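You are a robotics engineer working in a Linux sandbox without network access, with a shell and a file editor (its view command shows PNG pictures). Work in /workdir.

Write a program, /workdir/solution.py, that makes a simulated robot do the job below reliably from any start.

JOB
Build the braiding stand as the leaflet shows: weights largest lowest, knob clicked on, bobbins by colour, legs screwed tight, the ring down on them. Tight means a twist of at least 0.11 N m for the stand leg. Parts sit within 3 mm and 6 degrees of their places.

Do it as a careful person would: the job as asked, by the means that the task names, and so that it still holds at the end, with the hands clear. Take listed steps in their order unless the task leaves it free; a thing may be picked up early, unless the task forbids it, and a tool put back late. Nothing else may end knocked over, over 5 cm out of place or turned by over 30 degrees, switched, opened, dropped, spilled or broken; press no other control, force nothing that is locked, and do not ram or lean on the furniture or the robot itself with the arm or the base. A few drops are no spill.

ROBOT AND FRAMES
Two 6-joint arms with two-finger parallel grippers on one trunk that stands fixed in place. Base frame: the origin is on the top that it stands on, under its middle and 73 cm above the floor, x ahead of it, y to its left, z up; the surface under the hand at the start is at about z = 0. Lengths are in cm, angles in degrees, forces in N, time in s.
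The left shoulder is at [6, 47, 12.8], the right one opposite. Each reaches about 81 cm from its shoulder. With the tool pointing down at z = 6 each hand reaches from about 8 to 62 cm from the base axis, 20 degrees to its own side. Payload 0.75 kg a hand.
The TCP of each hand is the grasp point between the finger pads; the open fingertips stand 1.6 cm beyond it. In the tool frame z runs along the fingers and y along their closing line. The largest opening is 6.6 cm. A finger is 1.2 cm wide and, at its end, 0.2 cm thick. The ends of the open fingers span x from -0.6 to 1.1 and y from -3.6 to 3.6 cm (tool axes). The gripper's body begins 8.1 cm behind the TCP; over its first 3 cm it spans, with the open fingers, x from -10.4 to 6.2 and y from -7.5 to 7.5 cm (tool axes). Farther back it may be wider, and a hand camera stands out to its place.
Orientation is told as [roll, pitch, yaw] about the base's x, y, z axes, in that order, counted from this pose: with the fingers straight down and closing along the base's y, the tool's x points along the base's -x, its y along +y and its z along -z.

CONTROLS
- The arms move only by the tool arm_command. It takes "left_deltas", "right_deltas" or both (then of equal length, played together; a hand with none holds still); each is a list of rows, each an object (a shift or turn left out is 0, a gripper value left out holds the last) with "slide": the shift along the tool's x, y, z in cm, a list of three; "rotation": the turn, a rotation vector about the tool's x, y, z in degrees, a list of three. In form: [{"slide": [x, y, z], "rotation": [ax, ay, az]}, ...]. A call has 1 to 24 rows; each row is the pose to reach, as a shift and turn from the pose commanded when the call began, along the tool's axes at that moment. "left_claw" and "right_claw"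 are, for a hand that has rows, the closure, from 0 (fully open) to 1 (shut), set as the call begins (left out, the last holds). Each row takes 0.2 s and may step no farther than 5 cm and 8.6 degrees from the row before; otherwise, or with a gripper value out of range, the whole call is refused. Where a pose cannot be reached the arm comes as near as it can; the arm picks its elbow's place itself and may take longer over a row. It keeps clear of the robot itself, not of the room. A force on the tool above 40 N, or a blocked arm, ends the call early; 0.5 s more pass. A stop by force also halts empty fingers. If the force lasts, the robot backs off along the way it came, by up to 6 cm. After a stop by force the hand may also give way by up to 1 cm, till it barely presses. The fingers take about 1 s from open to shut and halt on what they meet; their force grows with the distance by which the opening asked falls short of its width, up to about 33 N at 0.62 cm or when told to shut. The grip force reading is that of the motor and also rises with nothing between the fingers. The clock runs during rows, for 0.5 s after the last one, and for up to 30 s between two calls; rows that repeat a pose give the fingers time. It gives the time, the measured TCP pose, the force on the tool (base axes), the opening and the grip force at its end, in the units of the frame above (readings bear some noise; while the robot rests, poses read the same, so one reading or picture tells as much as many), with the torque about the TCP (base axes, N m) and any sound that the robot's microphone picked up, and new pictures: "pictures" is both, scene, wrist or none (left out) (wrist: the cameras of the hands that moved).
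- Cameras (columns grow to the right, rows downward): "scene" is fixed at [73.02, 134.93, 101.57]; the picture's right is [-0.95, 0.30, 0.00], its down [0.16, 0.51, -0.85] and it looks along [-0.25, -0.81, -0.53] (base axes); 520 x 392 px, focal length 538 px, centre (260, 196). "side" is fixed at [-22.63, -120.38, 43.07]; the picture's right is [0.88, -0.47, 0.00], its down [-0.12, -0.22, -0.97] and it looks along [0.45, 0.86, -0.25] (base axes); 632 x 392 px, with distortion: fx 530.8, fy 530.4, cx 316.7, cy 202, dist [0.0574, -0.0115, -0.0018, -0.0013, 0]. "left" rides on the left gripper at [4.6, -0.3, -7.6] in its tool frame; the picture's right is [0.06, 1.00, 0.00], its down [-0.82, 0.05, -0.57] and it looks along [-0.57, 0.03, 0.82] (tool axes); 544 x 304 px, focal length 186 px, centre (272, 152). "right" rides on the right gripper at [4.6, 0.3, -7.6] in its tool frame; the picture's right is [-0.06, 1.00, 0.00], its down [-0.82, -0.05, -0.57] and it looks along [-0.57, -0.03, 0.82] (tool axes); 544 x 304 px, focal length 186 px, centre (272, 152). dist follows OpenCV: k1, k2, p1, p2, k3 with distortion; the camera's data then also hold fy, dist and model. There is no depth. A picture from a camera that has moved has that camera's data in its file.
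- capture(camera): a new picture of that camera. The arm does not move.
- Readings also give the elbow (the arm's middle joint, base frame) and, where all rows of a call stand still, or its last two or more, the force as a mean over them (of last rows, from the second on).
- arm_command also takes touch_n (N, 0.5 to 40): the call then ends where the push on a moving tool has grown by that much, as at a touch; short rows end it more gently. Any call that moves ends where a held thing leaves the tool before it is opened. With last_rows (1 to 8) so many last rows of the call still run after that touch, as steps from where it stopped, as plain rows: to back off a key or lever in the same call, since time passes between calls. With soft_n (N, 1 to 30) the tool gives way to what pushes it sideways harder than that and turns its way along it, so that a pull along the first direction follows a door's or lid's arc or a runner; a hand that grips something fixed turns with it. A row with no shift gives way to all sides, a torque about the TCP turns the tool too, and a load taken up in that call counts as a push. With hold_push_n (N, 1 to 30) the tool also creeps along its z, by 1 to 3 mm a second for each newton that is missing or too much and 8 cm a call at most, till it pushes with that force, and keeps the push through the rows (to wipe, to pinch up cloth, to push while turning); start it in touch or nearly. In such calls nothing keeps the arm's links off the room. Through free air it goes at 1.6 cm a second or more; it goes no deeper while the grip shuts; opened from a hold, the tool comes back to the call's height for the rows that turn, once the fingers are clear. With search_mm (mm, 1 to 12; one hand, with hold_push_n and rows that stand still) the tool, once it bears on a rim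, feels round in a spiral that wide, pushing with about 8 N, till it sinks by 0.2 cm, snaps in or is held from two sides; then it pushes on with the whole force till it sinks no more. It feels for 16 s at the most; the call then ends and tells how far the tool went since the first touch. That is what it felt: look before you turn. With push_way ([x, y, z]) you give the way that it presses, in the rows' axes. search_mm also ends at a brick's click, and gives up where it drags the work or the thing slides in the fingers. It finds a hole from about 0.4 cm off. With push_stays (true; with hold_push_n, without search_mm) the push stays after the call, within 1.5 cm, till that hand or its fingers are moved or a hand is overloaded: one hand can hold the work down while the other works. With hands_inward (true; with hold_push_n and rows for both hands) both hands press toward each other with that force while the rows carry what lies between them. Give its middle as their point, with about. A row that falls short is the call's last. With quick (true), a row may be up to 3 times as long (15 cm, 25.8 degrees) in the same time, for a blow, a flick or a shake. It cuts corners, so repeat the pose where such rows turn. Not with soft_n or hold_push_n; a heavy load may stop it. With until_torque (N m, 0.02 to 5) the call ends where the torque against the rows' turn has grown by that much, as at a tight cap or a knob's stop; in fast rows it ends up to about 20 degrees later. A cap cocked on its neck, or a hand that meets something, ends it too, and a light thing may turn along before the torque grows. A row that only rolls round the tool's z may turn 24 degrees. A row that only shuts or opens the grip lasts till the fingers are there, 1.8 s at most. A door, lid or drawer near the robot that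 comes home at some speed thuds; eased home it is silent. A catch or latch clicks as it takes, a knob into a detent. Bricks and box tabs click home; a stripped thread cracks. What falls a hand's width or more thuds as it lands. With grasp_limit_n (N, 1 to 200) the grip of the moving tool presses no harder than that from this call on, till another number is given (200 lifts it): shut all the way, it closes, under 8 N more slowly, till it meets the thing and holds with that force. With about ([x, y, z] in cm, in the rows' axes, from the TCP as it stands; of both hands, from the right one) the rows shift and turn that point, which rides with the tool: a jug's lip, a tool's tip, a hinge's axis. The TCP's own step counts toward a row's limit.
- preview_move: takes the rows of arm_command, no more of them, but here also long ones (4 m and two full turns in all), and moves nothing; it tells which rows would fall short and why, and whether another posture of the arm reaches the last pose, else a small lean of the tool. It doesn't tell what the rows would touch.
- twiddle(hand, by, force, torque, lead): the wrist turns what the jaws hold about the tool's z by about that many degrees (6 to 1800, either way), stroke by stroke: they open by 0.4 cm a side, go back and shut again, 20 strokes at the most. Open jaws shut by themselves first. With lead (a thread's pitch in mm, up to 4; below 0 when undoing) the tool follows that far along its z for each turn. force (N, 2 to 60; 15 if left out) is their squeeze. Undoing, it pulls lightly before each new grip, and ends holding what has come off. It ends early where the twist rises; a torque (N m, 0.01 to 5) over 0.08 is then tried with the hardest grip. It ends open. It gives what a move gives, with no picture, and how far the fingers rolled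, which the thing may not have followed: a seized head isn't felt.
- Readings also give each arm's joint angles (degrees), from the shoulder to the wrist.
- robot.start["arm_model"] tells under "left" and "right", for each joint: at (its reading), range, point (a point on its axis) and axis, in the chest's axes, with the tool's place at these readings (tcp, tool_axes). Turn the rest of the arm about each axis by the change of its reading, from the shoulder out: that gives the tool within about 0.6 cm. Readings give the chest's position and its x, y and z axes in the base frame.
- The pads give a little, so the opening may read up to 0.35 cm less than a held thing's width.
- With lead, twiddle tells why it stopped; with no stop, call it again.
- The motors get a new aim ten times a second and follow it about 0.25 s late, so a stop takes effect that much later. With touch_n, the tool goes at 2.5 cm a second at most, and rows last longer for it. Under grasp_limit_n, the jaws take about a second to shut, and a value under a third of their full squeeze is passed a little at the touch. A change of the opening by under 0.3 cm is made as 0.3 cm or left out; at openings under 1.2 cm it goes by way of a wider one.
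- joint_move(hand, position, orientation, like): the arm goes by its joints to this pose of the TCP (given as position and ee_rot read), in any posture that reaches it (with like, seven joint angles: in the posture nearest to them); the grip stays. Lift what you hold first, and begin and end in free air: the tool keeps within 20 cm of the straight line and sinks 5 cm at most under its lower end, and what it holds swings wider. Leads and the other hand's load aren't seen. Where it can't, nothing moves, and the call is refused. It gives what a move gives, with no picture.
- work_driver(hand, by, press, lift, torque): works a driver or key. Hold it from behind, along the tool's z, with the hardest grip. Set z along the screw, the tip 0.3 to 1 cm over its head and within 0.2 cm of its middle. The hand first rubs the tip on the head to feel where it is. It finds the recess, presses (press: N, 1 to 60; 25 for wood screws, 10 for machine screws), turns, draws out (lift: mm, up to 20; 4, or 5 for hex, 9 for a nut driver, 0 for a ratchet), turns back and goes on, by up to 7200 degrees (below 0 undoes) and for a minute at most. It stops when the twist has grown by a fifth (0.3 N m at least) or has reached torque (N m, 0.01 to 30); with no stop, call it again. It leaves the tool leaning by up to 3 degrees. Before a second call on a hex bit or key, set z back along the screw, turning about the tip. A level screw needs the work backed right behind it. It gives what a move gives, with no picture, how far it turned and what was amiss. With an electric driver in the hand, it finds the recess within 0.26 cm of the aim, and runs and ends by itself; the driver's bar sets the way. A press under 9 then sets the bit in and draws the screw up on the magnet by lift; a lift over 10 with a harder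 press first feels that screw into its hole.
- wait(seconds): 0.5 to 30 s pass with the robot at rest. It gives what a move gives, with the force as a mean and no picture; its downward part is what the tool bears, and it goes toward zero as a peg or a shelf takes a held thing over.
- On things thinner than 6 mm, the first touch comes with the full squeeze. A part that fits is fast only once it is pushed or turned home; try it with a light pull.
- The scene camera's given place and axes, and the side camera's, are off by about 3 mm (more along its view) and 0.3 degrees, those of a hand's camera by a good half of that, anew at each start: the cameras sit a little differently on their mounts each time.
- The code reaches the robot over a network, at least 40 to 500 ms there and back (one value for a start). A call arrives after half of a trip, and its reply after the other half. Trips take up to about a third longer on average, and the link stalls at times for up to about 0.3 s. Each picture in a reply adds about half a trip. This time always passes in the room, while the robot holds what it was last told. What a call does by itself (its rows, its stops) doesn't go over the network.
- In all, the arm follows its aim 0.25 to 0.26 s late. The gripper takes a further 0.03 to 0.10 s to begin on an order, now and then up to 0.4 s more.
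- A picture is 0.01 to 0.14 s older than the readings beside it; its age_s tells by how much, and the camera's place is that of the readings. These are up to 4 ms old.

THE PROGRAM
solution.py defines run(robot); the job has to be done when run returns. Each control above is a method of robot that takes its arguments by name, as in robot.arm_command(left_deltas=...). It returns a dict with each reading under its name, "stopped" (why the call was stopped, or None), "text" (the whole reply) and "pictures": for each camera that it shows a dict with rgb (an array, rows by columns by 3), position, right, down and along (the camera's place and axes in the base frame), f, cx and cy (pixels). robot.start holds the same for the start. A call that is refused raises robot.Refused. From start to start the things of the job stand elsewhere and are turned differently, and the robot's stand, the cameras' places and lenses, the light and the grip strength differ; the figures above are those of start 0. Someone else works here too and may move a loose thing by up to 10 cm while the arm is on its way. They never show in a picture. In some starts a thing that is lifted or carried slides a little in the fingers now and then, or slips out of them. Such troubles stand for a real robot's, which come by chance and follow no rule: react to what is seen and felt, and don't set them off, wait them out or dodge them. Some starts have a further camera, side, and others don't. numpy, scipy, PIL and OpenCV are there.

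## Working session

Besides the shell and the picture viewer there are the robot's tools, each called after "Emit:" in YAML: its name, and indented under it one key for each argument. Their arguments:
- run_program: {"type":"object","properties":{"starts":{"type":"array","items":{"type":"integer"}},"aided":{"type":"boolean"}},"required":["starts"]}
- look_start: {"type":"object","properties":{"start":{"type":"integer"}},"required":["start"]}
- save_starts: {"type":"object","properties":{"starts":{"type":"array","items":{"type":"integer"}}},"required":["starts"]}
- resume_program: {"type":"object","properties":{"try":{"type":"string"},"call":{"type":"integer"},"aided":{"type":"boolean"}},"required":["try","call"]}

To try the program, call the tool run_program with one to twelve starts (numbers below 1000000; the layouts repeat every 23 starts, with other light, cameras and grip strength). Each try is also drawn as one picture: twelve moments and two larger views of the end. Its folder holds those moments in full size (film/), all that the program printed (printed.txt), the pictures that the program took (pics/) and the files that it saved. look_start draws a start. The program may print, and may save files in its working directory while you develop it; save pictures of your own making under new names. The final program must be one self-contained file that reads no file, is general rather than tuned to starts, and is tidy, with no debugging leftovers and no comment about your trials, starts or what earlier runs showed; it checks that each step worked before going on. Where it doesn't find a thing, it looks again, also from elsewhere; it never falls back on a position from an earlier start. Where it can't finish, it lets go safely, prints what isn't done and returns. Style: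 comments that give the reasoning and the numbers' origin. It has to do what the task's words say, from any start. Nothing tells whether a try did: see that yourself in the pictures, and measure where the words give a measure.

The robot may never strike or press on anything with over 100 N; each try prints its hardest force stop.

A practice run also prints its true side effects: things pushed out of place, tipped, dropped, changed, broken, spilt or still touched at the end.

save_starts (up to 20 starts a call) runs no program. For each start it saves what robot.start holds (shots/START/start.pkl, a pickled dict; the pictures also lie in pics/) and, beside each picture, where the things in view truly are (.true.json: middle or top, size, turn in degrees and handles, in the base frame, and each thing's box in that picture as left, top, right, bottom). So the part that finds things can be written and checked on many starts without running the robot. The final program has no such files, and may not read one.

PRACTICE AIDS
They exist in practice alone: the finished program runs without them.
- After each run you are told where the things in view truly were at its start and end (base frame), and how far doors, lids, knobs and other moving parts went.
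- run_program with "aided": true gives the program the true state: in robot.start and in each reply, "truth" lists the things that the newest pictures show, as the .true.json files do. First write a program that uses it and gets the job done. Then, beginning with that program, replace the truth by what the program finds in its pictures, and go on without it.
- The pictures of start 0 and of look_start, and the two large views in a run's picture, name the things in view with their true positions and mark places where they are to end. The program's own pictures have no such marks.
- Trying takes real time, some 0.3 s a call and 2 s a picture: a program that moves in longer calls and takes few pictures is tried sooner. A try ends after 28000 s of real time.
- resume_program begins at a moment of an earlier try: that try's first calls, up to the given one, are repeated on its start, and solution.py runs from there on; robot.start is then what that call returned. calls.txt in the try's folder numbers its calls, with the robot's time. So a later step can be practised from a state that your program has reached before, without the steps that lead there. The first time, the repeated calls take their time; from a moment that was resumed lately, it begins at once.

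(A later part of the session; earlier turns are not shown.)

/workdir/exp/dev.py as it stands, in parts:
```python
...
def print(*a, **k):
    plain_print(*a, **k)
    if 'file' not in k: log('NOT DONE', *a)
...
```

Emit:
run_program:
  starts: [0,1,2,3,5,6,8,9]
  aided: true

```text
start 0: the program ran to its end; ended at 1035 s after 507 calls; force stops 0; side effects: none; picture: runs/033_start0/film.png
truly, at the start (base frame, cm): braiding stand base middle [36.2, -2.0, 4.1], turned -83.0 degrees; largest counterweight middle [44.3, -38.5, 0.6], turned -36.0 degrees; large counterweight middle [53.6, -28.7, 0.6], turned -22.0 degrees; small counterweight middle [25.0, -34.1, 0.6], turned -127.0 degrees; smallest counterweight middle [31.5, -47.4, 0.6], turned 113.0 degrees; braiding bobbin middle [42.1, -19.8, 1.8], turned -119.0 degrees; braiding bobbin middle [23.2, -46.2, 1.8], turned -7.0 degrees; braiding bobbin middle [11.7, -11.2, 1.8], turned 109.0 degrees; braiding bobbin middle [35.5, -34.9, 1.8], turned -150.0 degrees; braiding bobbin middle [25.9, -40.5, 1.8], turned 104.0 degrees; braiding bobbin middle [13.2, -22.5, 1.8], turned -109.0 degrees; braiding bobbin middle [23.3, -25.1, 1.8], turned 32.0 degrees; braiding bobbin middle [34.1, -19.7, 1.8], turned -63.0 degrees; top ring middle [39.9, 26.7, 0.8], turned -68.0 degrees; weight knob middle [47.3, -27.9, 1.1], turned -88.0 degrees; stand leg middle [19.1, 31.9, 8.7], turned -105.0 degrees
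truly, at the end (base frame, cm): braiding stand base middle [35.5, -2.7, 4.1], turned -85.0 degrees; largest counterweight middle [44.3, -38.5, 0.6], turned -36.0 degrees; large counterweight middle [53.6, -28.7, 0.6], turned -22.0 degrees; small counterweight middle [25.0, -34.1, 0.6], turned -127.0 degrees; smallest counterweight middle [31.5, -47.4, 0.6], turned 113.0 degrees; braiding bobbin middle [42.1, -19.8, 1.8], turned -119.0 degrees; braiding bobbin middle [23.2, -46.2, 1.8], turned -7.0 degrees; braiding bobbin middle [11.7, -11.2, 1.8], turned 109.0 degrees; braiding bobbin middle [35.5, -34.9, 1.8], turned -150.0 degrees; braiding bobbin middle [25.9, -40.5, 1.8], turned 104.0 degrees; braiding bobbin middle [13.2, -22.5, 1.8], turned -109.0 degrees; braiding bobbin middle [23.3, -25.1, 1.8], turned 32.0 degrees; braiding bobbin middle [34.1, -19.7, 1.8], turned -63.0 degrees; top ring middle [35.5, -2.7, 16.0], turned -86.0 degrees; weight knob middle [47.3, -27.9, 1.1], turned -88.0 degrees; stand leg middle [39.8, -6.3, 9.5], turned -116.0 degrees

start 1: the program ran to its end; ended at 1271 s after 559 calls; force stops 0; side effects: none; picture: runs/033_start1/film.png
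truly, at the start (base frame, cm): braiding stand base middle [32.8, -0.6, 4.1], turned -93.0 degrees; largest counterweight middle [44.3, -42.6, 0.6], turned -160.0 degrees; large counterweight middle [13.1, -27.7, 0.6], turned 28.0 degrees; small counterweight middle [38.6, -19.0, 0.6], turned 79.0 degrees; smallest counterweight middle [47.3, -31.1, 0.6], turned 140.0 degrees; braiding bobbin middle [41.9, -26.9, 1.8], turned -81.0 degrees; braiding bobbin middle [25.3, -43.6, 1.8], turned 114.0 degrees; braiding bobbin middle [25.7, -18.6, 1.8], turned -17.0 degrees; braiding bobbin middle [34.3, -31.7, 1.8], turned -115.0 degrees; braiding bobbin middle [32.3, -38.0, 1.8], turned 38.0 degrees; braiding bobbin middle [16.1, -21.1, 1.8], turned -99.0 degrees; braiding bobbin middle [27.2, -26.5, 1.8], turned -75.0 degrees; braiding bobbin middle [31.8, -20.1, 1.8], turned 72.0 degrees; top ring middle [37.0, 28.4, 0.8], turned -105.0 degrees; weight knob middle [59.1, -32.8, 1.1], turned 48.0 degrees; stand leg middle [20.6, 35.6, 8.7], turned -100.0 degrees
truly, at the end (base frame, cm): braiding stand base middle [31.9, -1.1, 4.1], turned -94.0 degrees; largest counterweight middle [44.3, -42.6, 0.6], turned -160.0 degrees; large counterweight middle [13.1, -27.7, 0.6], turned 28.0 degrees; small counterweight middle [38.6, -19.0, 0.6], turned 79.0 degrees; smallest counterweight middle [47.3, -31.1, 0.6], turned 140.0 degrees; braiding bobbin middle [41.9, -26.9, 1.8], turned -81.0 degrees; braiding bobbin middle [25.3, -43.6, 1.8], turned 114.0 degrees; braiding bobbin middle [25.7, -18.6, 1.8], turned -17.0 degrees; braiding bobbin middle [34.3, -31.7, 1.8], turned -115.0 degrees; braiding bobbin middle [32.3, -38.0, 1.8], turned 38.0 degrees; braiding bobbin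 middle [16.1, -21.1, 1.8], turned -99.0 degrees; braiding bobbin middle [27.2, -26.5, 1.8], turned -75.0 degrees; braiding bobbin middle [31.8, -20.1, 1.8], turned 72.0 degrees; top ring middle [37.0, 28.4, 0.8], turned -105.0 degrees; weight knob middle [59.1, -32.8, 1.1], turned 48.0 degrees; stand leg middle [35.6, -5.4, 9.5], turned -99.0 degrees
Not done: the leg was not found within reach
Not mounted: leg, ring

start 2: the program ran to its end; ended at 1205 s after 573 calls; force stops 0; side effects: none; picture: runs/033_start2/film.png
truly, at the start (base frame, cm): braiding stand base middle [35.1, -2.4, 4.1], turned 92.0 degrees; largest counterweight middle [5.1, -30.7, 0.6], turned -91.0 degrees; large counterweight middle [51.9, -34.9, 0.6], turned 3.0 degrees; small counterweight middle [15.4, -25.4, 0.6], turned 128.0 degrees; smallest counterweight middle [12.2, -13.6, 0.6], turned -14.0 degrees; braiding bobbin middle [30.5, -25.5, 1.8], turned -58.0 degrees; braiding bobbin middle [25.4, -43.0, 1.8], turned 108.0 degrees; braiding bobbin middle [18.7, -17.0, 1.8], turned -61.0 degrees; braiding bobbin middle [42.1, -33.0, 1.8], turned -110.0 degrees; braiding bobbin middle [36.7, -41.9, 1.8], turned -129.0 degrees; braiding bobbin middle [36.5, -31.7, 1.8], turned 5.0 degrees; braiding bobbin middle [24.3, -35.0, 1.8], turned -55.0 degrees; braiding bobbin middle [31.2, -18.8, 1.8], turned -81.0 degrees; top ring middle [39.7, 24.7, 0.8], turned -92.0 degrees; weight knob middle [43.4, -27.7, 1.1], turned -95.0 degrees; stand leg middle [23.4, 30.7, 8.7], turned -115.0 degrees
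truly, at the end (base frame, cm): braiding stand base middle [34.0, -3.2, 4.1], turned 90.0 degrees; largest counterweight middle [5.1, -30.7, 0.6], turned -91.0 degrees; large counterweight middle [51.9, -34.9, 0.6], turned 3.0 degrees; small counterweight middle [15.4, -25.4, 0.6], turned 128.0 degrees; smallest counterweight middle [12.2, -13.6, 0.6], turned -14.0 degrees; braiding bobbin middle [30.5, -25.5, 1.8], turned -58.0 degrees; braiding bobbin middle [25.4, -43.0, 1.8], turned 108.0 degrees; braiding bobbin middle [18.7, -17.0, 1.8], turned -61.0 degrees; braiding bobbin middle [42.1, -33.0, 1.8], turned -110.0 degrees; braiding bobbin middle [36.7, -41.9, 1.8], turned -129.0 degrees; braiding bobbin middle [36.5, -31.7, 1.8], turned 5.0 degrees; braiding bobbin middle [24.3, -35.0, 1.8], turned -55.0 degrees; braiding bobbin middle [31.2, -18.8, 1.8], turned -81.0 degrees; top ring middle [34.1, -3.2, 16.0], turned -180.0 degrees; weight knob middle [43.4, -27.7, 1.1], turned -95.0 degrees; stand leg middle [30.0, 0.8, 9.5], turned 53.0 degrees

start 3: the program ran to its end; ended at 1104 s after 568 calls; force stops 0; side effects: none; picture: runs/033_start3/film.png
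truly, at the start (base frame, cm): braiding stand base middle [30.7, -0.1, 4.1], turned -92.0 degrees; largest counterweight middle [53.1, -26.5, 0.6], turned 79.0 degrees; large counterweight middle [40.8, -18.6, 0.6], turned -25.0 degrees; small counterweight middle [24.0, -47.4, 0.6], turned -61.0 degrees; smallest counterweight middle [54.5, -44.7, 0.6], turned -135.0 degrees; braiding bobbin middle [28.6, -24.5, 1.8], turned 42.0 degrees; braiding bobbin middle [11.2, -28.7, 1.8], turned 137.0 degrees; braiding bobbin middle [12.3, -17.8, 1.8], turned 100.0 degrees; braiding bobbin middle [29.7, -33.2, 1.8], turned -112.0 degrees; braiding bobbin middle [36.7, -44.1, 1.8], turned -70.0 degrees; braiding bobbin middle [20.9, -17.0, 1.8], turned 34.0 degrees; braiding bobbin middle [19.8, -24.1, 1.8], turned 137.0 degrees; braiding bobbin middle [31.1, -16.6, 1.8], turned 35.0 degrees; top ring middle [40.8, 25.9, 0.8], turned -70.0 degrees; weight knob middle [34.9, -30.2, 1.1], turned -19.0 degrees; stand leg middle [24.1, 34.9, 8.7], turned -109.0 degrees
truly, at the end (base frame, cm): braiding stand base middle [30.2, -0.5, 4.1], turned -95.0 degrees; largest counterweight middle [53.1, -26.5, 0.6], turned 79.0 degrees; large counterweight middle [40.8, -18.6, 0.6], turned -25.0 degrees; small counterweight middle [24.0, -47.4, 0.6], turned -61.0 degrees; smallest counterweight middle [54.5, -44.7, 0.6], turned -135.0 degrees; braiding bobbin middle [28.6, -24.5, 1.8], turned 42.0 degrees; braiding bobbin middle [11.2, -28.7, 1.8], turned 137.0 degrees; braiding bobbin middle [12.3, -17.8, 1.8], turned 100.0 degrees; braiding bobbin middle [29.7, -33.2, 1.8], turned -112.0 degrees; braiding bobbin middle [36.7, -44.1, 1.8], turned -70.0 degrees; braiding bobbin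 middle [20.9, -17.0, 1.8], turned 34.0 degrees; braiding bobbin middle [19.8, -24.1, 1.8], turned 137.0 degrees; braiding bobbin middle [36.5, -23.6, 1.8], turned 36.0 degrees; top ring middle [30.2, -0.5, 16.0], turned -95.0 degrees; weight knob middle [34.9, -30.2, 1.1], turned -19.0 degrees; stand leg middle [33.9, -4.8, 9.5], turned -21.0 degrees

start 5: the program ran to its end; ended at 746 s after 407 calls; force stops 0; side effects: none; picture: runs/033_start5/film.png
truly, at the start (base frame, cm): braiding stand base middle [20.4, 8.6, 4.1], turned -3.0 degrees; largest counterweight middle [8.8, -16.9, 0.6], turned -161.0 degrees; large counterweight middle [40.7, 6.6, 0.6], turned -98.0 degrees; small counterweight middle [11.1, -30.9, 0.6], turned -91.0 degrees; smallest counterweight middle [62.9, -17.0, 0.6], turned 141.0 degrees; braiding bobbin middle [39.4, -7.4, 1.8], turned -91.0 degrees; braiding bobbin middle [34.2, -25.9, 1.8], turned 74.0 degrees; braiding bobbin middle [26.1, -11.6, 1.8], turned -111.0 degrees; braiding bobbin middle [46.7, -17.1, 1.8], turned -78.0 degrees; braiding bobbin middle [41.5, -25.0, 1.8], turned 179.0 degrees; braiding bobbin middle [19.3, -9.9, 1.8], turned -149.0 degrees; braiding bobbin middle [32.0, -15.3, 1.8], turned 160.0 degrees; braiding bobbin middle [33.1, -7.6, 1.8], turned -98.0 degrees; top ring middle [36.0, 32.9, 0.8], turned -82.0 degrees; weight knob middle [41.9, -16.8, 1.1], turned -86.0 degrees; stand leg middle [21.2, 41.8, 8.7], turned -94.0 degrees
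truly, at the end (base frame, cm): braiding stand base middle [19.9, 9.6, 4.1], turned -1.0 degrees; largest counterweight middle [8.8, -16.9, 0.6], turned -161.0 degrees; large counterweight middle [40.7, 6.6, 0.6], turned -98.0 degrees; small counterweight middle [11.1, -30.9, 0.6], turned -91.0 degrees; smallest counterweight middle [62.9, -17.0, 0.6], turned 141.0 degrees; braiding bobbin middle [39.4, -7.4, 1.8], turned -91.0 degrees; braiding bobbin middle [34.2, -25.9, 1.8], turned 74.0 degrees; braiding bobbin middle [26.1, -11.6, 1.8], turned -111.0 degrees; braiding bobbin middle [46.7, -17.1, 1.8], turned -78.0 degrees; braiding bobbin middle [41.5, -25.0, 1.8], turned 179.0 degrees; braiding bobbin middle [19.3, -9.9, 1.8], turned -149.0 degrees; braiding bobbin middle [32.0, -15.3, 1.8], turned 160.0 degrees; braiding bobbin middle [33.1, -7.6, 1.8], turned -98.0 degrees; top ring middle [19.9, 9.6, 16.0], turned -91.0 degrees; weight knob middle [41.9, -16.8, 1.1], turned -86.0 degrees; stand leg middle [16.0, 13.7, 9.5], turned -170.0 degrees

start 6: the program ran to its end; ended at 830 s after 448 calls; force stops 0; side effects: none; picture: runs/033_start6/film.png
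truly, at the start (base frame, cm): braiding stand base middle [34.0, -1.0, 4.1], turned -90.0 degrees; largest counterweight middle [40.3, -45.5, 0.6], turned 36.0 degrees; large counterweight middle [39.6, -20.9, 0.6], turned -101.0 degrees; small counterweight middle [8.1, -7.7, 0.6], turned -25.0 degrees; smallest counterweight middle [40.1, -28.5, 0.6], turned 21.0 degrees; braiding bobbin middle [28.4, -26.4, 1.8], turned 11.0 degrees; braiding bobbin middle [15.0, -31.9, 1.8], turned 100.0 degrees; braiding bobbin middle [15.7, -8.5, 1.8], turned 86.0 degrees; braiding bobbin middle [38.7, -38.3, 1.8], turned 98.0 degrees; braiding bobbin middle [24.7, -42.5, 1.8], turned 60.0 degrees; braiding bobbin middle [19.7, -17.6, 1.8], turned 4.0 degrees; braiding bobbin middle [22.3, -30.0, 1.8], turned 67.0 degrees; braiding bobbin middle [26.4, -17.6, 1.8], turned 149.0 degrees; top ring middle [40.5, 24.4, 0.8], turned -75.0 degrees; weight knob middle [52.3, -33.6, 1.1], turned 116.0 degrees; stand leg middle [20.7, 37.6, 8.7], turned -74.0 degrees
truly, at the end (base frame, cm): braiding stand base middle [32.7, -1.2, 4.1], turned -93.0 degrees; largest counterweight middle [40.3, -45.5, 0.6], turned 36.0 degrees; large counterweight middle [39.6, -20.9, 0.6], turned -101.0 degrees; small counterweight middle [8.1, -7.7, 0.6], turned -25.0 degrees; smallest counterweight middle [40.1, -28.5, 0.6], turned 21.0 degrees; braiding bobbin middle [28.4, -26.4, 1.8], turned 11.0 degrees; braiding bobbin middle [15.0, -31.9, 1.8], turned 100.0 degrees; braiding bobbin middle [15.7, -8.5, 1.8], turned 86.0 degrees; braiding bobbin middle [38.7, -38.3, 1.8], turned 98.0 degrees; braiding bobbin middle [24.7, -42.5, 1.8], turned 60.0 degrees; braiding bobbin middle [19.7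, -17.6, 1.8], turned 4.0 degrees; braiding bobbin middle [22.3, -30.0, 1.8], turned 67.0 degrees; braiding bobbin middle [26.4, -17.6, 1.8], turned 149.0 degrees; top ring middle [32.7, -1.2, 16.0], turned 177.0 degrees; weight knob middle [52.3, -33.6, 1.1], turned 116.0 degrees; stand leg middle [36.5, -5.4, 9.5], turned -106.0 degrees

start 8: the program ran to its end; ended at 1151 s after 559 calls; force stops 0; side effects: none; picture: runs/033_start8/film.png
truly, at the start (base frame, cm): braiding stand base middle [25.3, -1.6, 4.1], turned -6.0 degrees; largest counterweight middle [49.5, -26.5, 0.6], turned -89.0 degrees; large counterweight middle [18.9, -33.8, 0.6], turned -27.0 degrees; small counterweight middle [39.5, -30.5, 0.6], turned -82.0 degrees; smallest counterweight middle [40.9, -16.6, 0.6], turned -179.0 degrees; braiding bobbin middle [31.5, -24.7, 1.8], turned -97.0 degrees; braiding bobbin middle [28.0, -37.9, 1.8], turned 49.0 degrees; braiding bobbin middle [25.7, -18.5, 1.8], turned -84.0 degrees; braiding bobbin middle [41.8, -23.7, 1.8], turned -8.0 degrees; braiding bobbin middle [42.9, -43.3, 1.8], turned 28.0 degrees; braiding bobbin middle [15.2, -19.8, 1.8], turned 79.0 degrees; braiding bobbin middle [29.5, -30.7, 1.8], turned -98.0 degrees; braiding bobbin middle [34.4, -18.7, 1.8], turned -98.0 degrees; top ring middle [41.8, 22.9, 0.8], turned -175.0 degrees; weight knob middle [56.9, -29.8, 1.1], turned 84.0 degrees; stand leg middle [27.4, 32.4, 8.7], turned -125.0 degrees
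truly, at the end (base frame, cm): braiding stand base middle [24.5, -2.8, 4.1], turned -4.0 degrees; largest counterweight middle [49.5, -26.5, 0.6], turned -89.0 degrees; large counterweight middle [18.9, -33.8, 0.6], turned -27.0 degrees; small counterweight middle [39.5, -30.5, 0.6], turned -82.0 degrees; smallest counterweight middle [40.9, -16.6, 0.6], turned -179.0 degrees; braiding bobbin middle [31.5, -24.7, 1.8], turned -97.0 degrees; braiding bobbin middle [28.0, -37.9, 1.8], turned 49.0 degrees; braiding bobbin middle [25.7, -18.5, 1.8], turned -84.0 degrees; braiding bobbin middle [41.8, -23.7, 1.8], turned -8.0 degrees; braiding bobbin middle [42.9, -43.3, 1.8], turned 28.0 degrees; braiding bobbin middle [15.2, -19.8, 1.8], turned 79.0 degrees; braiding bobbin middle [29.5, -30.7, 1.8], turned -98.0 degrees; braiding bobbin middle [34.4, -18.7, 1.8], turned -98.0 degrees; top ring middle [24.6, -2.8, 16.0], turned 176.0 degrees; weight knob middle [56.9, -29.8, 1.1], turned 84.0 degrees; stand leg middle [20.8, 1.5, 9.5], turned -168.0 degrees

start 9: the program ran to its end; ended at 1045 s after 530 calls; force stops 0; side effects: none; picture: runs/033_start9/film.png
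truly, at the start (base frame, cm): braiding stand base middle [29.0, 4.0, 4.1], turned -90.0 degrees; largest counterweight middle [49.4, -27.3, 0.6], turned -169.0 degrees; large counterweight middle [42.2, -15.1, 0.6], turned -98.0 degrees; small counterweight middle [34.7, -28.3, 0.6], turned -112.0 degrees; smallest counterweight middle [32.0, -36.9, 0.6], turned -114.0 degrees; braiding bobbin middle [24.1, -19.4, 1.8], turned 66.0 degrees; braiding bobbin middle [10.2, -35.0, 1.8], turned -27.0 degrees; braiding bobbin middle [15.2, -11.3, 1.8], turned 55.0 degrees; braiding bobbin middle [26.1, -28.6, 1.8], turned -77.0 degrees; braiding bobbin middle [12.4, -26.3, 1.8], turned -150.0 degrees; braiding bobbin middle [8.1, -9.2, 1.8], turned 106.0 degrees; braiding bobbin middle [9.0, -18.2, 1.8], turned -74.0 degrees; braiding bobbin middle [34.5, -13.6, 1.8], turned 36.0 degrees; top ring middle [36.4, 31.7, 0.8], turned -76.0 degrees; weight knob middle [25.6, -13.1, 1.1], turned 171.0 degrees; stand leg middle [16.3, 37.1, 8.7], turned -103.0 degrees
truly, at the end (base frame, cm): braiding stand base middle [28.0, 4.3, 4.1], turned -90.0 degrees; largest counterweight middle [49.4, -27.3, 0.6], turned -169.0 degrees; large counterweight middle [42.2, -15.1, 0.6], turned -98.0 degrees; small counterweight middle [34.7, -28.3, 0.6], turned -112.0 degrees; smallest counterweight middle [32.0, -36.9, 0.6], turned -114.0 degrees; braiding bobbin middle [24.1, -19.4, 1.8], turned 66.0 degrees; braiding bobbin middle [10.2, -35.0, 1.8], turned -27.0 degrees; braiding bobbin middle [15.2, -11.3, 1.8], turned 55.0 degrees; braiding bobbin middle [26.1, -28.6, 1.8], turned -77.0 degrees; braiding bobbin middle [12.4, -26.3, 1.8], turned -150.0 degrees; braiding bobbin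 middle [8.1, -9.2, 1.8], turned 106.0 degrees; braiding bobbin middle [9.0, -18.2, 1.8], turned -74.0 degrees; braiding bobbin middle [34.5, -13.6, 1.8], turned 36.0 degrees; top ring middle [36.4, 31.7, 0.8], turned -76.0 degrees; weight knob middle [25.6, -13.1, 1.1], turned 171.0 degrees; stand leg middle [32.0, 8.3, 9.5], turned -138.0 degrees
Not done: the leg was not found within reach
Not mounted: leg, ring
```

```bash
cd /workdir; for s in 0 1 2 3 5 6 8 9; do echo "== $s"; grep -E "DROP|FAILURE|stray|INSTALL|landed|move |close leg|grip " runs/033_start$s/log.txt | cut -c1-110 | awk '/DROP/{f=1} /INSTALL/{f=0; print} f' ; done | head -150
```

```text
== 0
  64 INSTALL leg [4.  4.  2.2]
 143 INSTALL leg [ 4.  -4.   2.2]
 219 INSTALL leg [-4.   4.   2.2]
 233 DROP leg 0.52 [32.55  4.68 19.6 ]
 233 FAILURE dropped on purpose
 259  move 1.1 relay 1.1 [15.  16.5  1.4] 0
 261   close leg 0.52 73 [14.79 16.14  1.57] 0
 267  grip 2.06 [-0.1   0.    0.12  0.   -0.8   0.  ]
 348 INSTALL leg [-4.  -4.   2.2]
 454 INSTALL ring [ 0.   0.  15.2]
== 1
  64 INSTALL leg [4.  4.  2.2]
  76 DROP leg 0.00 [17.79 19.91 16.27]
  76 FAILURE dropped on purpose
 102  move 2.2 relay 2.2 [20.5 35.5  1.4] 0
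 104   close leg 0.78 114 [20.22 35.48  1.3 ] 0
 110  grip 2.05 [-0.33  0.    0.1   0.   -2.16 -0.  ]
 174 INSTALL leg [ 4.  -4.   2.2]
 275 INSTALL leg [-4.   4.   2.2]
 377 INSTALL leg [-4.  -4.   2.2]
== 2
  64 INSTALL leg [-4.  -4.   2.2]
  77 DROP leg 0.42 [37.54 10.13 20.89]
  77 FAILURE dropped on purpose
 103   stray [22.55 17.2   0.08] 0.56 200 91
 103   stray [22.93 17.52  0.16] 0.92 231 89
 103   stray [ 31.19 -18.45   0.25] 0.59 65 70
 103   stray [23.72 18.85  0.82] 0.80 204 91
 103   stray [16.25 20.55 -0.09] 0.63 157 91
 103  move inf relay 42.2 [22.93 17.52  0.16] 90
 103  move 3.7 relay 3.7 [21.  25.5  1.4] 0
 105   close leg 0.83 121 [20.89 25.65  1.43] 0
 111  grip 2.05 [-0.28  0.   -0.01  0.   -1.25 -0.  ]
 175 INSTALL leg [-4.   4.   2.2]
 273 INSTALL leg [ 4.  -4.   2.2]
 375 INSTALL leg [4.  4.  2.2]
 507 INSTALL ring [ 0.   0.  15.2]
== 3
  64 INSTALL leg [4.  4.  2.2]
  78 DROP leg 1.00 [34.01 -4.59 14.04]
  78 FAILURE dropped on purpose
  87   landed 0.19 [-0.06 -0.05 -0.04 -0.04  0.78 -0.01]
 111   stray [ 35.47 -11.86   2.64] 0.79 324 86
 111   stray [ 36.84 -14.08   0.72] 0.77 265 99
 111   stray [ 28.24 -29.2   -0.36] 0.55 117 45
 111  move inf relay 26.7 [ 35.47 -11.86   2.64] 90
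 115   close leg 0.88 565 [ 36.33 -13.11   1.18] 97
 115  move inf relay 22.7 [ 36.33 -13.11   1.18] 97
 118   close leg 0.92 682 [ 36.34 -13.13   1.1 ] 98
 126  grip 2.05 [-0.02  0.   -0.01  0.   -0.39 -0.  ]
 139  move 0.0 relay 0.0 [ 43.29 -13.38   0.  ] 0
 143   close leg 0.89 109 [ 43.36 -13.51   0.24] 0
 150  grip 2.05 [-0.16  0.    0.11 -0.   -0.94 -0.  ]
 217 INSTALL leg [ 4.  -4.   2.2]
 295 INSTALL leg [-4.   4.   2.2]
 395 INSTALL leg [-4.  -4.   2.2]
 409 DROP leg 0.69 [25.82  3.69 16.87]
 409 FAILURE dropped on purpose
 418   landed 0.20 [-0.03  0.01 -0.05 -0.18 -0.32 -0.  ]
 439   stray [25.08 10.12  2.32] 0.90 430 0
 439  move 0.0 relay 0.0 [25.08 10.12  2.32] 0
 441   close leg 0.88 107 [25.05 10.11  2.26] 0
 447  grip 2.05 [-0.32  0.    0.13  0.   -1.46 -0.  ]
 521 INSTALL ring [ 0.   0.  15.2]
== 5
  66 INSTALL leg [ 4.  -4.   2.2]
 138 INSTALL leg [-4.  -4.   2.2]
 210 INSTALL leg [4.  4.  2.2]
 281 INSTALL leg [-4.   4.   2.2]
 358 INSTALL ring [ 0.   0.  15.2]
== 6
  64 INSTALL leg [4.  4.  2.2]
 144 INSTALL leg [ 4.  -4.   2.2]
 157 DROP leg 0.00 [22.49 32.25 16.74]
 157 FAILURE dropped on purpose
 183  move 1.1 relay 1.1 [23.  32.5  1.4] 0
 185   close leg 0.87 136 [22.49 32.19  1.39] 0
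 191  grip 2.05 [-0.4   0.    0.01 -0.   -2.03 -0.  ]
 252 INSTALL leg [-4.   4.   2.2]
 326 INSTALL leg [-4.  -4.   2.2]
 399 INSTALL ring [ 0.   0.  15.2]
== 8
  64 INSTALL leg [ 4.  -4.   2.2]
 166 INSTALL leg [-4.  -4.   2.2]
 275 INSTALL leg [4.  4.  2.2]
 372 INSTALL leg [-4.   4.   2.2]
 482 INSTALL ring [ 0.   0.  15.2]
== 9
  64 INSTALL leg [4.  4.  2.2]
 137 INSTALL leg [ 4.  -4.   2.2]
 150 DROP leg 0.44 [21.3   5.32 18.68]
 150 FAILURE dropped on purpose
 176  move 0.1 relay 0.1 [15.5 32.   1.4] 0
 178   close leg 0.89 107 [15.21 32.06  1.42] 0
 184  grip 2.07 [-0.34  0.    0.03  0.   -1.82  0.  ]
 251 INSTALL leg [-4.   4.   2.2]
 331 INSTALL leg [-4.  -4.   2.2]
```

```bash
cd /workdir && for s in 0 1 9; do echo "== $s"; grep -E "DROP|FAILURE|stray|INSTALL|landed|move |close leg|grip " runs/033_start$s/log.txt | cut -c1-110 | tac | awk '/INSTALL leg/{print; exit} {print}' | tac ; done; ls runs/033_start1 | tail -20; ls runs/033_start1/film
```

```text
== 0
 348 INSTALL leg [-4.  -4.   2.2]
 348  move 0.2 relay 0.2 [26.5  9.   1.4] 0
 352   close leg 0.45 56 [25.94  9.59  1.37] 0
 373   stray [ 32.29 -15.29  -0.75] 0.65 105 44
 373   stray [ 41.11 -16.76  -1.17] 0.55 43 46
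 373   stray [13.45 -8.4  -1.05] 0.65 142 43
 373   stray [ 43.83 -22.84  -0.04] 0.66 63 68
 373  move 28.0 relay 14.0 [ 43.83 -22.84  -0.04] 68
 378   close leg 0.23 87 [ 43.67 -24.01  -0.06] 90
 378  move 0.2 relay 0.2 [26.5  9.5  1.4] 0
 382   close leg 0.54 61 [26.09  9.45  1.42] 0
 390  grip 2.03 [-0.26  0.   -0.25  0.   -1.17  0.  ]
 454 INSTALL ring [ 0.   0.  15.2]
 454  move 1.2 relay 1.2 [39.89 26.71  0.35] 0
 467  grip 5.54 [-0.03  0.   -0.05  0.   -0.4   0.39]
== 1
 377 INSTALL leg [-4.  -4.   2.2]
 434   stray [-2.08 10.9  -0.35] 0.57 174 92
 434   stray [ 34.1  -26.71  -0.65] 0.60 104 44
 434   stray [ 27.42 -22.83   0.53] 0.58 134 46
 434  move 4.5 relay 4.5 [ 34.1  -26.71  -0.65] 44
 437   close leg 0.21 79 [ 37.63 -24.4    0.1 ] 90
== 9
 331 INSTALL leg [-4.  -4.   2.2]
 331  move 1.4 relay 1.4 [ 24.5 -68.5   1.4] 0
 337   close leg 0.31 47 [ 24.03 -67.99   1.36] 0
 360  move 1.7 relay 1.7 [ 28.5 -61.    1.4] 0
 363   close leg 0.29 45 [ 29.15 -60.92   1.44] 0
 363  move 2.2 relay 2.2 [ 29.  -70.    1.4] 0
 365   close leg 0.27 37 [ 29.63 -70.54   1.34] 0
 397  move 1.6 relay 1.6 [ 24.5 -61.5   1.4] 0
 400   close leg 0.12 19 [ 24.43 -62.2    1.4 ] 0
 456  move 1.5 relay 1.5 [ 25.  -70.    1.4] 0
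 459   close leg 0.25 41 [ 24.93 -70.62   1.39] 0
 459  move 1.8 relay 1.8 [ 24.5 -60.    1.4] 0
 461   close leg 0.28 41 [ 23.94 -60.05   1.5 ] 0
 524  move 1.9 relay 1.9 [ 25.5 -59.5   1.4] 0
 527   close leg 0.27 42 [ 24.81 -60.09   1.41] 0
 527  move 1.4 relay 1.4 [ 25.5 -70.    1.4] 0
 529   close leg 0.31 41 [ 25.59 -69.3    1.35] 0
s0224_load.jpg
s0234_screw.jpg
s0244_screw.jpg
s0253_screw.jpg
s0262_screw.jpg
s0299_world.jpg
s0301_pre.jpg
s0311_load.jpg
s0313_load.jpg
s0325_load.jpg
s0333_screw.jpg
s0342_screw.jpg
s0352_screw.jpg
s0362_screw.jpg
s0400_world.jpg
s0434_world.jpg
s0437_pre.jpg
s0494_world.jpg
s0558_world.jpg
solution.py
00_0s.png
01_41s.png
02_77s.png
03_103s.png
04_165s.png
05_265s.png
06_373s.png
07_553s.png
08_791s.png
09_942s.png
10_1137s.png
11_1271s.png
```

```bash
cd /workdir && python3 - <<'E'
import cv2,glob,numpy as np
ims=[]
for s in (0,1,9):
    f=sorted(glob.glob(f'runs/033_start{s}/film/*'))
    print(f[-3:])
    ims.append(cv2.imread(f[-1]))
h=min(i.shape[0] for i in ims)
cv2.imwrite('view/a.png',np.hstack([i[:h] for i in ims]))
print(ims[0].shape)
E
```

```text
['runs/033_start0/film/09_771s.png', 'runs/033_start0/film/10_902s.png', 'runs/033_start0/film/11_1035s.png']
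['runs/033_start1/film/09_942s.png', 'runs/033_start1/film/10_1137s.png', 'runs/033_start1/film/11_1271s.png']
['runs/033_start9/film/09_798s.png', 'runs/033_start9/film/10_904s.png', 'runs/033_start9/film/11_1045s.png']
(400, 640, 3)
```

View /workdir/view/a.png

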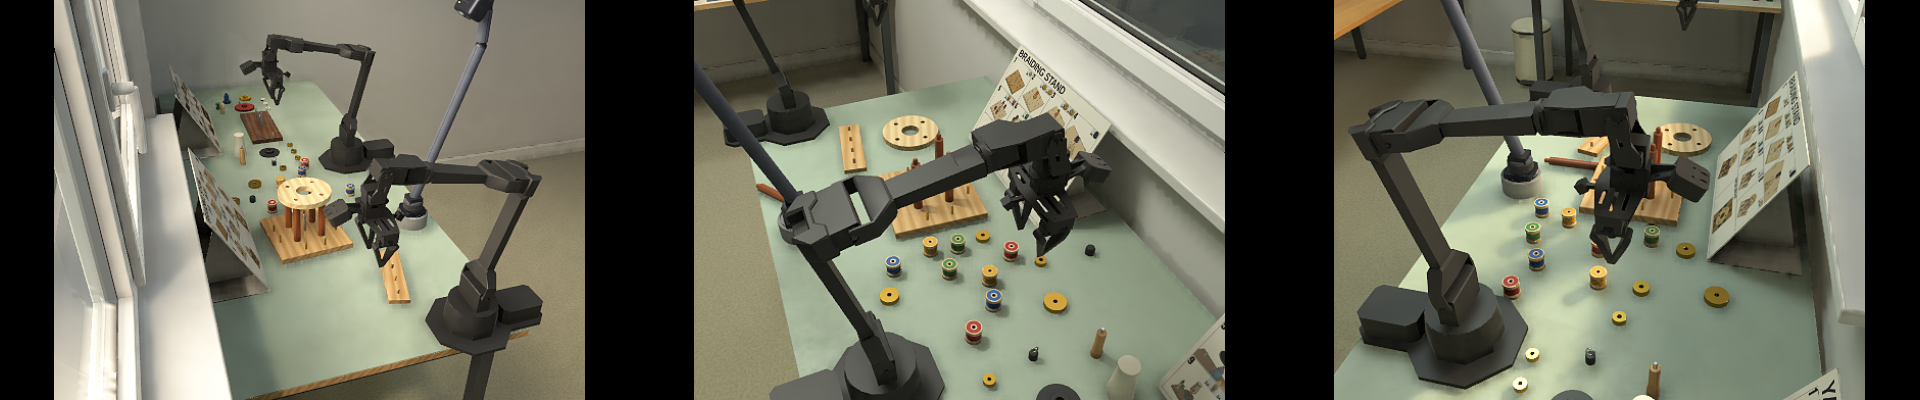

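```bash
cd /workdir && for r in 021 022 023 024 025 030 031 032 033; do for d in runs/${r}_start*; do [ -f $d/log.txt ] && awk -v d=$d '/INSTALL/{k=$3" "$4; n++} /DROP/{skip=1} /FAILURE.*(left the tool|left the fingers)/{print d, n, k}' $d/log.txt; done; done; ls -d runs/02[1-5]_* runs/03[0-2]_* | wc -l; grep -E "stray|world|move|DROP" runs/033_start9/log.txt | cut -c1-200 | sed -n 1,14p
```

```text
runs/025_start53 3 small weight
runs/025_start54 3 small weight
runs/025_start55 6 yellow bobbin
runs/025_start58 1 largest weight
runs/025_start59 1 largest weight
runs/030_start71 2 large weight
runs/030_start71 2 large weight
runs/032_start105 1 largest weight
runs/032_start108 18 ring [
59
  64 world [('leg', [13.0, 21.5, 1.4], 0.87), ('leg', [14.0, 26.5, 1.4], 0.87), ('leg', [15.5, 32.0, 1.4], 0.87), ('leg', [16.5, 37.0, 1.4], 0.87), ('leg', [28.0, -62.0, 1.4], 0.79), ('leg', [28.5, -7
  64  move 0.4 relay 0.4 [14.  26.5  1.4] 0
 137  move 0.0 relay 0.0 [13.  21.5  1.4] 0
 150 DROP leg 0.44 [21.3   5.32 18.68]
 176 world [('blue bobbin', [12.5, -26.0, -0.1], 0.87), ('blue bobbin', [8.2, -9.1, -0.1], 0.81), ('red bobbin', [10.2, -34.7, -0.0], 0.63), ('leg', [16.5, 37.5, 1.4], 0.87), ('leg', [15.5, 32.0, 1.4]
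 176  move 0.1 relay 0.1 [15.5 32.   1.4] 0
 251  move 0.0 relay 0.0 [16.5 37.5  1.4] 0
 331  move 1.4 relay 1.4 [ 24.5 -68.5   1.4] 0
 360 world [('blue bobbin', [12.5, -26.0, -0.1], 0.87), ('blue bobbin', [8.2, -9.1, -0.1], 0.81), ('red bobbin', [10.2, -34.7, -0.0], 0.63), ('large weight', [42.3, -14.9, 0.1], 0.9), ('largest weight
 360  move 1.7 relay 1.7 [ 28.5 -61.    1.4] 0
 363  move 2.2 relay 2.2 [ 29.  -70.    1.4] 0
 397 world [('blue bobbin', [12.5, -26.0, -0.1], 0.87), ('red bobbin', [10.2, -34.7, -0.0], 0.63), ('green bobbin', [9.1, -18.0, -0.0], 0.73), ('yellow bobbin', [31.6, -33.1, -0.0], 0.57), ('leg', [24
 397  move 1.6 relay 1.6 [ 24.5 -61.5   1.4] 0
 456 world [('yellow bobbin', [61.5, -68.2, 0.1], 0.57), ('leg', [24.5, -60.0, 1.4], 0.8), ('leg', [25.0, -70.0, 1.4], 0.73), ('leg', [29.0, -70.0, 1.4], 0.69), ('ring', [36.5, 31.9, 0.2], 1.0), ('lar
```

```bash
cd /workdir && cat tools/env.py; ls tools | tr '\n' ' '
```

```text
import sys,glob,time; sys.path[:0]=['/workdir/tools']
from sheet import *
_last=last; tile=grid
for f in sorted(glob.glob('/workdir/src/[a-y]_*.py')): exec(compile(open(f).read(),f,'exec'))
def log(*a): pass
def shot(*a,**k): pass
def show_world(*a): pass
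np.set_printoptions(precision=2,suppress=True,linewidth=200)
def draw(v,frame,pieces,s=2,o=None,col=(0,0,255)):
    o=up(v.rgb,s) if o is None else o
    for p in pieces:
        c=carry(frame,in_front(frame,p.corners))
        if len(c)<3: continue
        h=cv2.convexHull(v.pixels(c).astype(np.float32))
        cv2.polylines(o,[(((h+.5)*s-.5).clip(-3e4,3e4)*16).astype(np.int32)],True,col,1,cv2.LINE_AA,4)
    return o
class Stub:
    def __init__(s,start): s.start=start
def views_of(d):
    """(index, picture, last readings) of every capture in a recorded run"""
    r=rec(d); arms={k:Arm(Stub(r['start']),k) for k in ('left','right')}; out=[]
    for i,(n,kw,rp) in enumerate(r['calls']):
        if n=='capture' and kw['camera'] in arms:
            a=arms[kw['camera']]; p=dict(pic(rp)); p['rgb']=cv2.imdecode(p['rgb'],1)
            a.q=a.refined(a.q,camera_pose(p)@inverse(a.mount)); v=View(p,a); v.i=i; v.truth=rp.get('truth'); out.append(v)
        elif 'left_position' in rp:
            for a in arms.values(): a.read(rp)
    return r,arms,out
def survey(d):
    r,arms,vs=views_of(d); C=Calibration([arms['left'],arms['right']]); tags={i:t for t,i in r['tags'] if t!='state'}
    C.state[:]=r['tags'][-1][1]
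    for v in vs: v.tag=tags.get(v.i,'cal')
    return r,C,vs

KINDS={k.name:k for k in WEIGHTS+[KNOB,LEG,RING]+list(BOBBINS.values())}
def shots_of(d):
    """views of a full run that have a recorded state: (view, calibration at that time, seated)"""
    r=rec(d); arms={k:Arm(Stub(r['start']),k) for k in ('left','right')}; C=Calibration([arms['left'],arms['right']]); tags={int(f.split('/')[-1][1:5]):f.split('_')[-1][:-4] for f in glob.glob(d+'/s[0-9]*.jpg')}
    for i,(n,kw,rp) in enumerate(r['calls']):
        if n=='capture' and i+1 in r['states']:
            st=r['states'][i+1]; C.state[:]=st['state']; C.spread=st['spread'].copy(); a=arms[kw['camera']]; p=dict(pic(rp)); p['rgb']=cv2.imdecode(p['rgb'],1)
            a.load=KINDS.get(st['load']); a.held=st['held']
            a.q=a.refined(a.q,camera_pose(p)@inverse(a.mount)); v=View(p,a); v.i=i+1; v.tag=tags.get(i+1); yield v,C,[(KINDS[k],x) for k,x in st['seated']]
        elif 'left_position' in rp:
            for a in arms.values(): a.read(rp)
drops.py ed.py env.py env_head.txt ev.py final.sh held.py lint.py mk.sh pk.py sheet.py st.py t1.py t10.py t11.py t12.py t13.py t14.py t15.py t16.py t17.py t18.py t19.py t2.py t20.py t21.py t22.py t23.py t24.py t25.py t26.py t27.py t28.py t29.py t3.py t30.py t31.py t32.py t33.py t34.py t35.py t36.py t37.py t38.py t39.py t4.py t40.py t41.py t42.py t43.py t44.py t45.py t46.py t47.py t48.py t49.py t5.py t50.py t51.py t52.py t53.py t54.py t55.py t56.py t57.py t58.py t59.py t6.py t60.py t7.py t8.py t9.py 
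```

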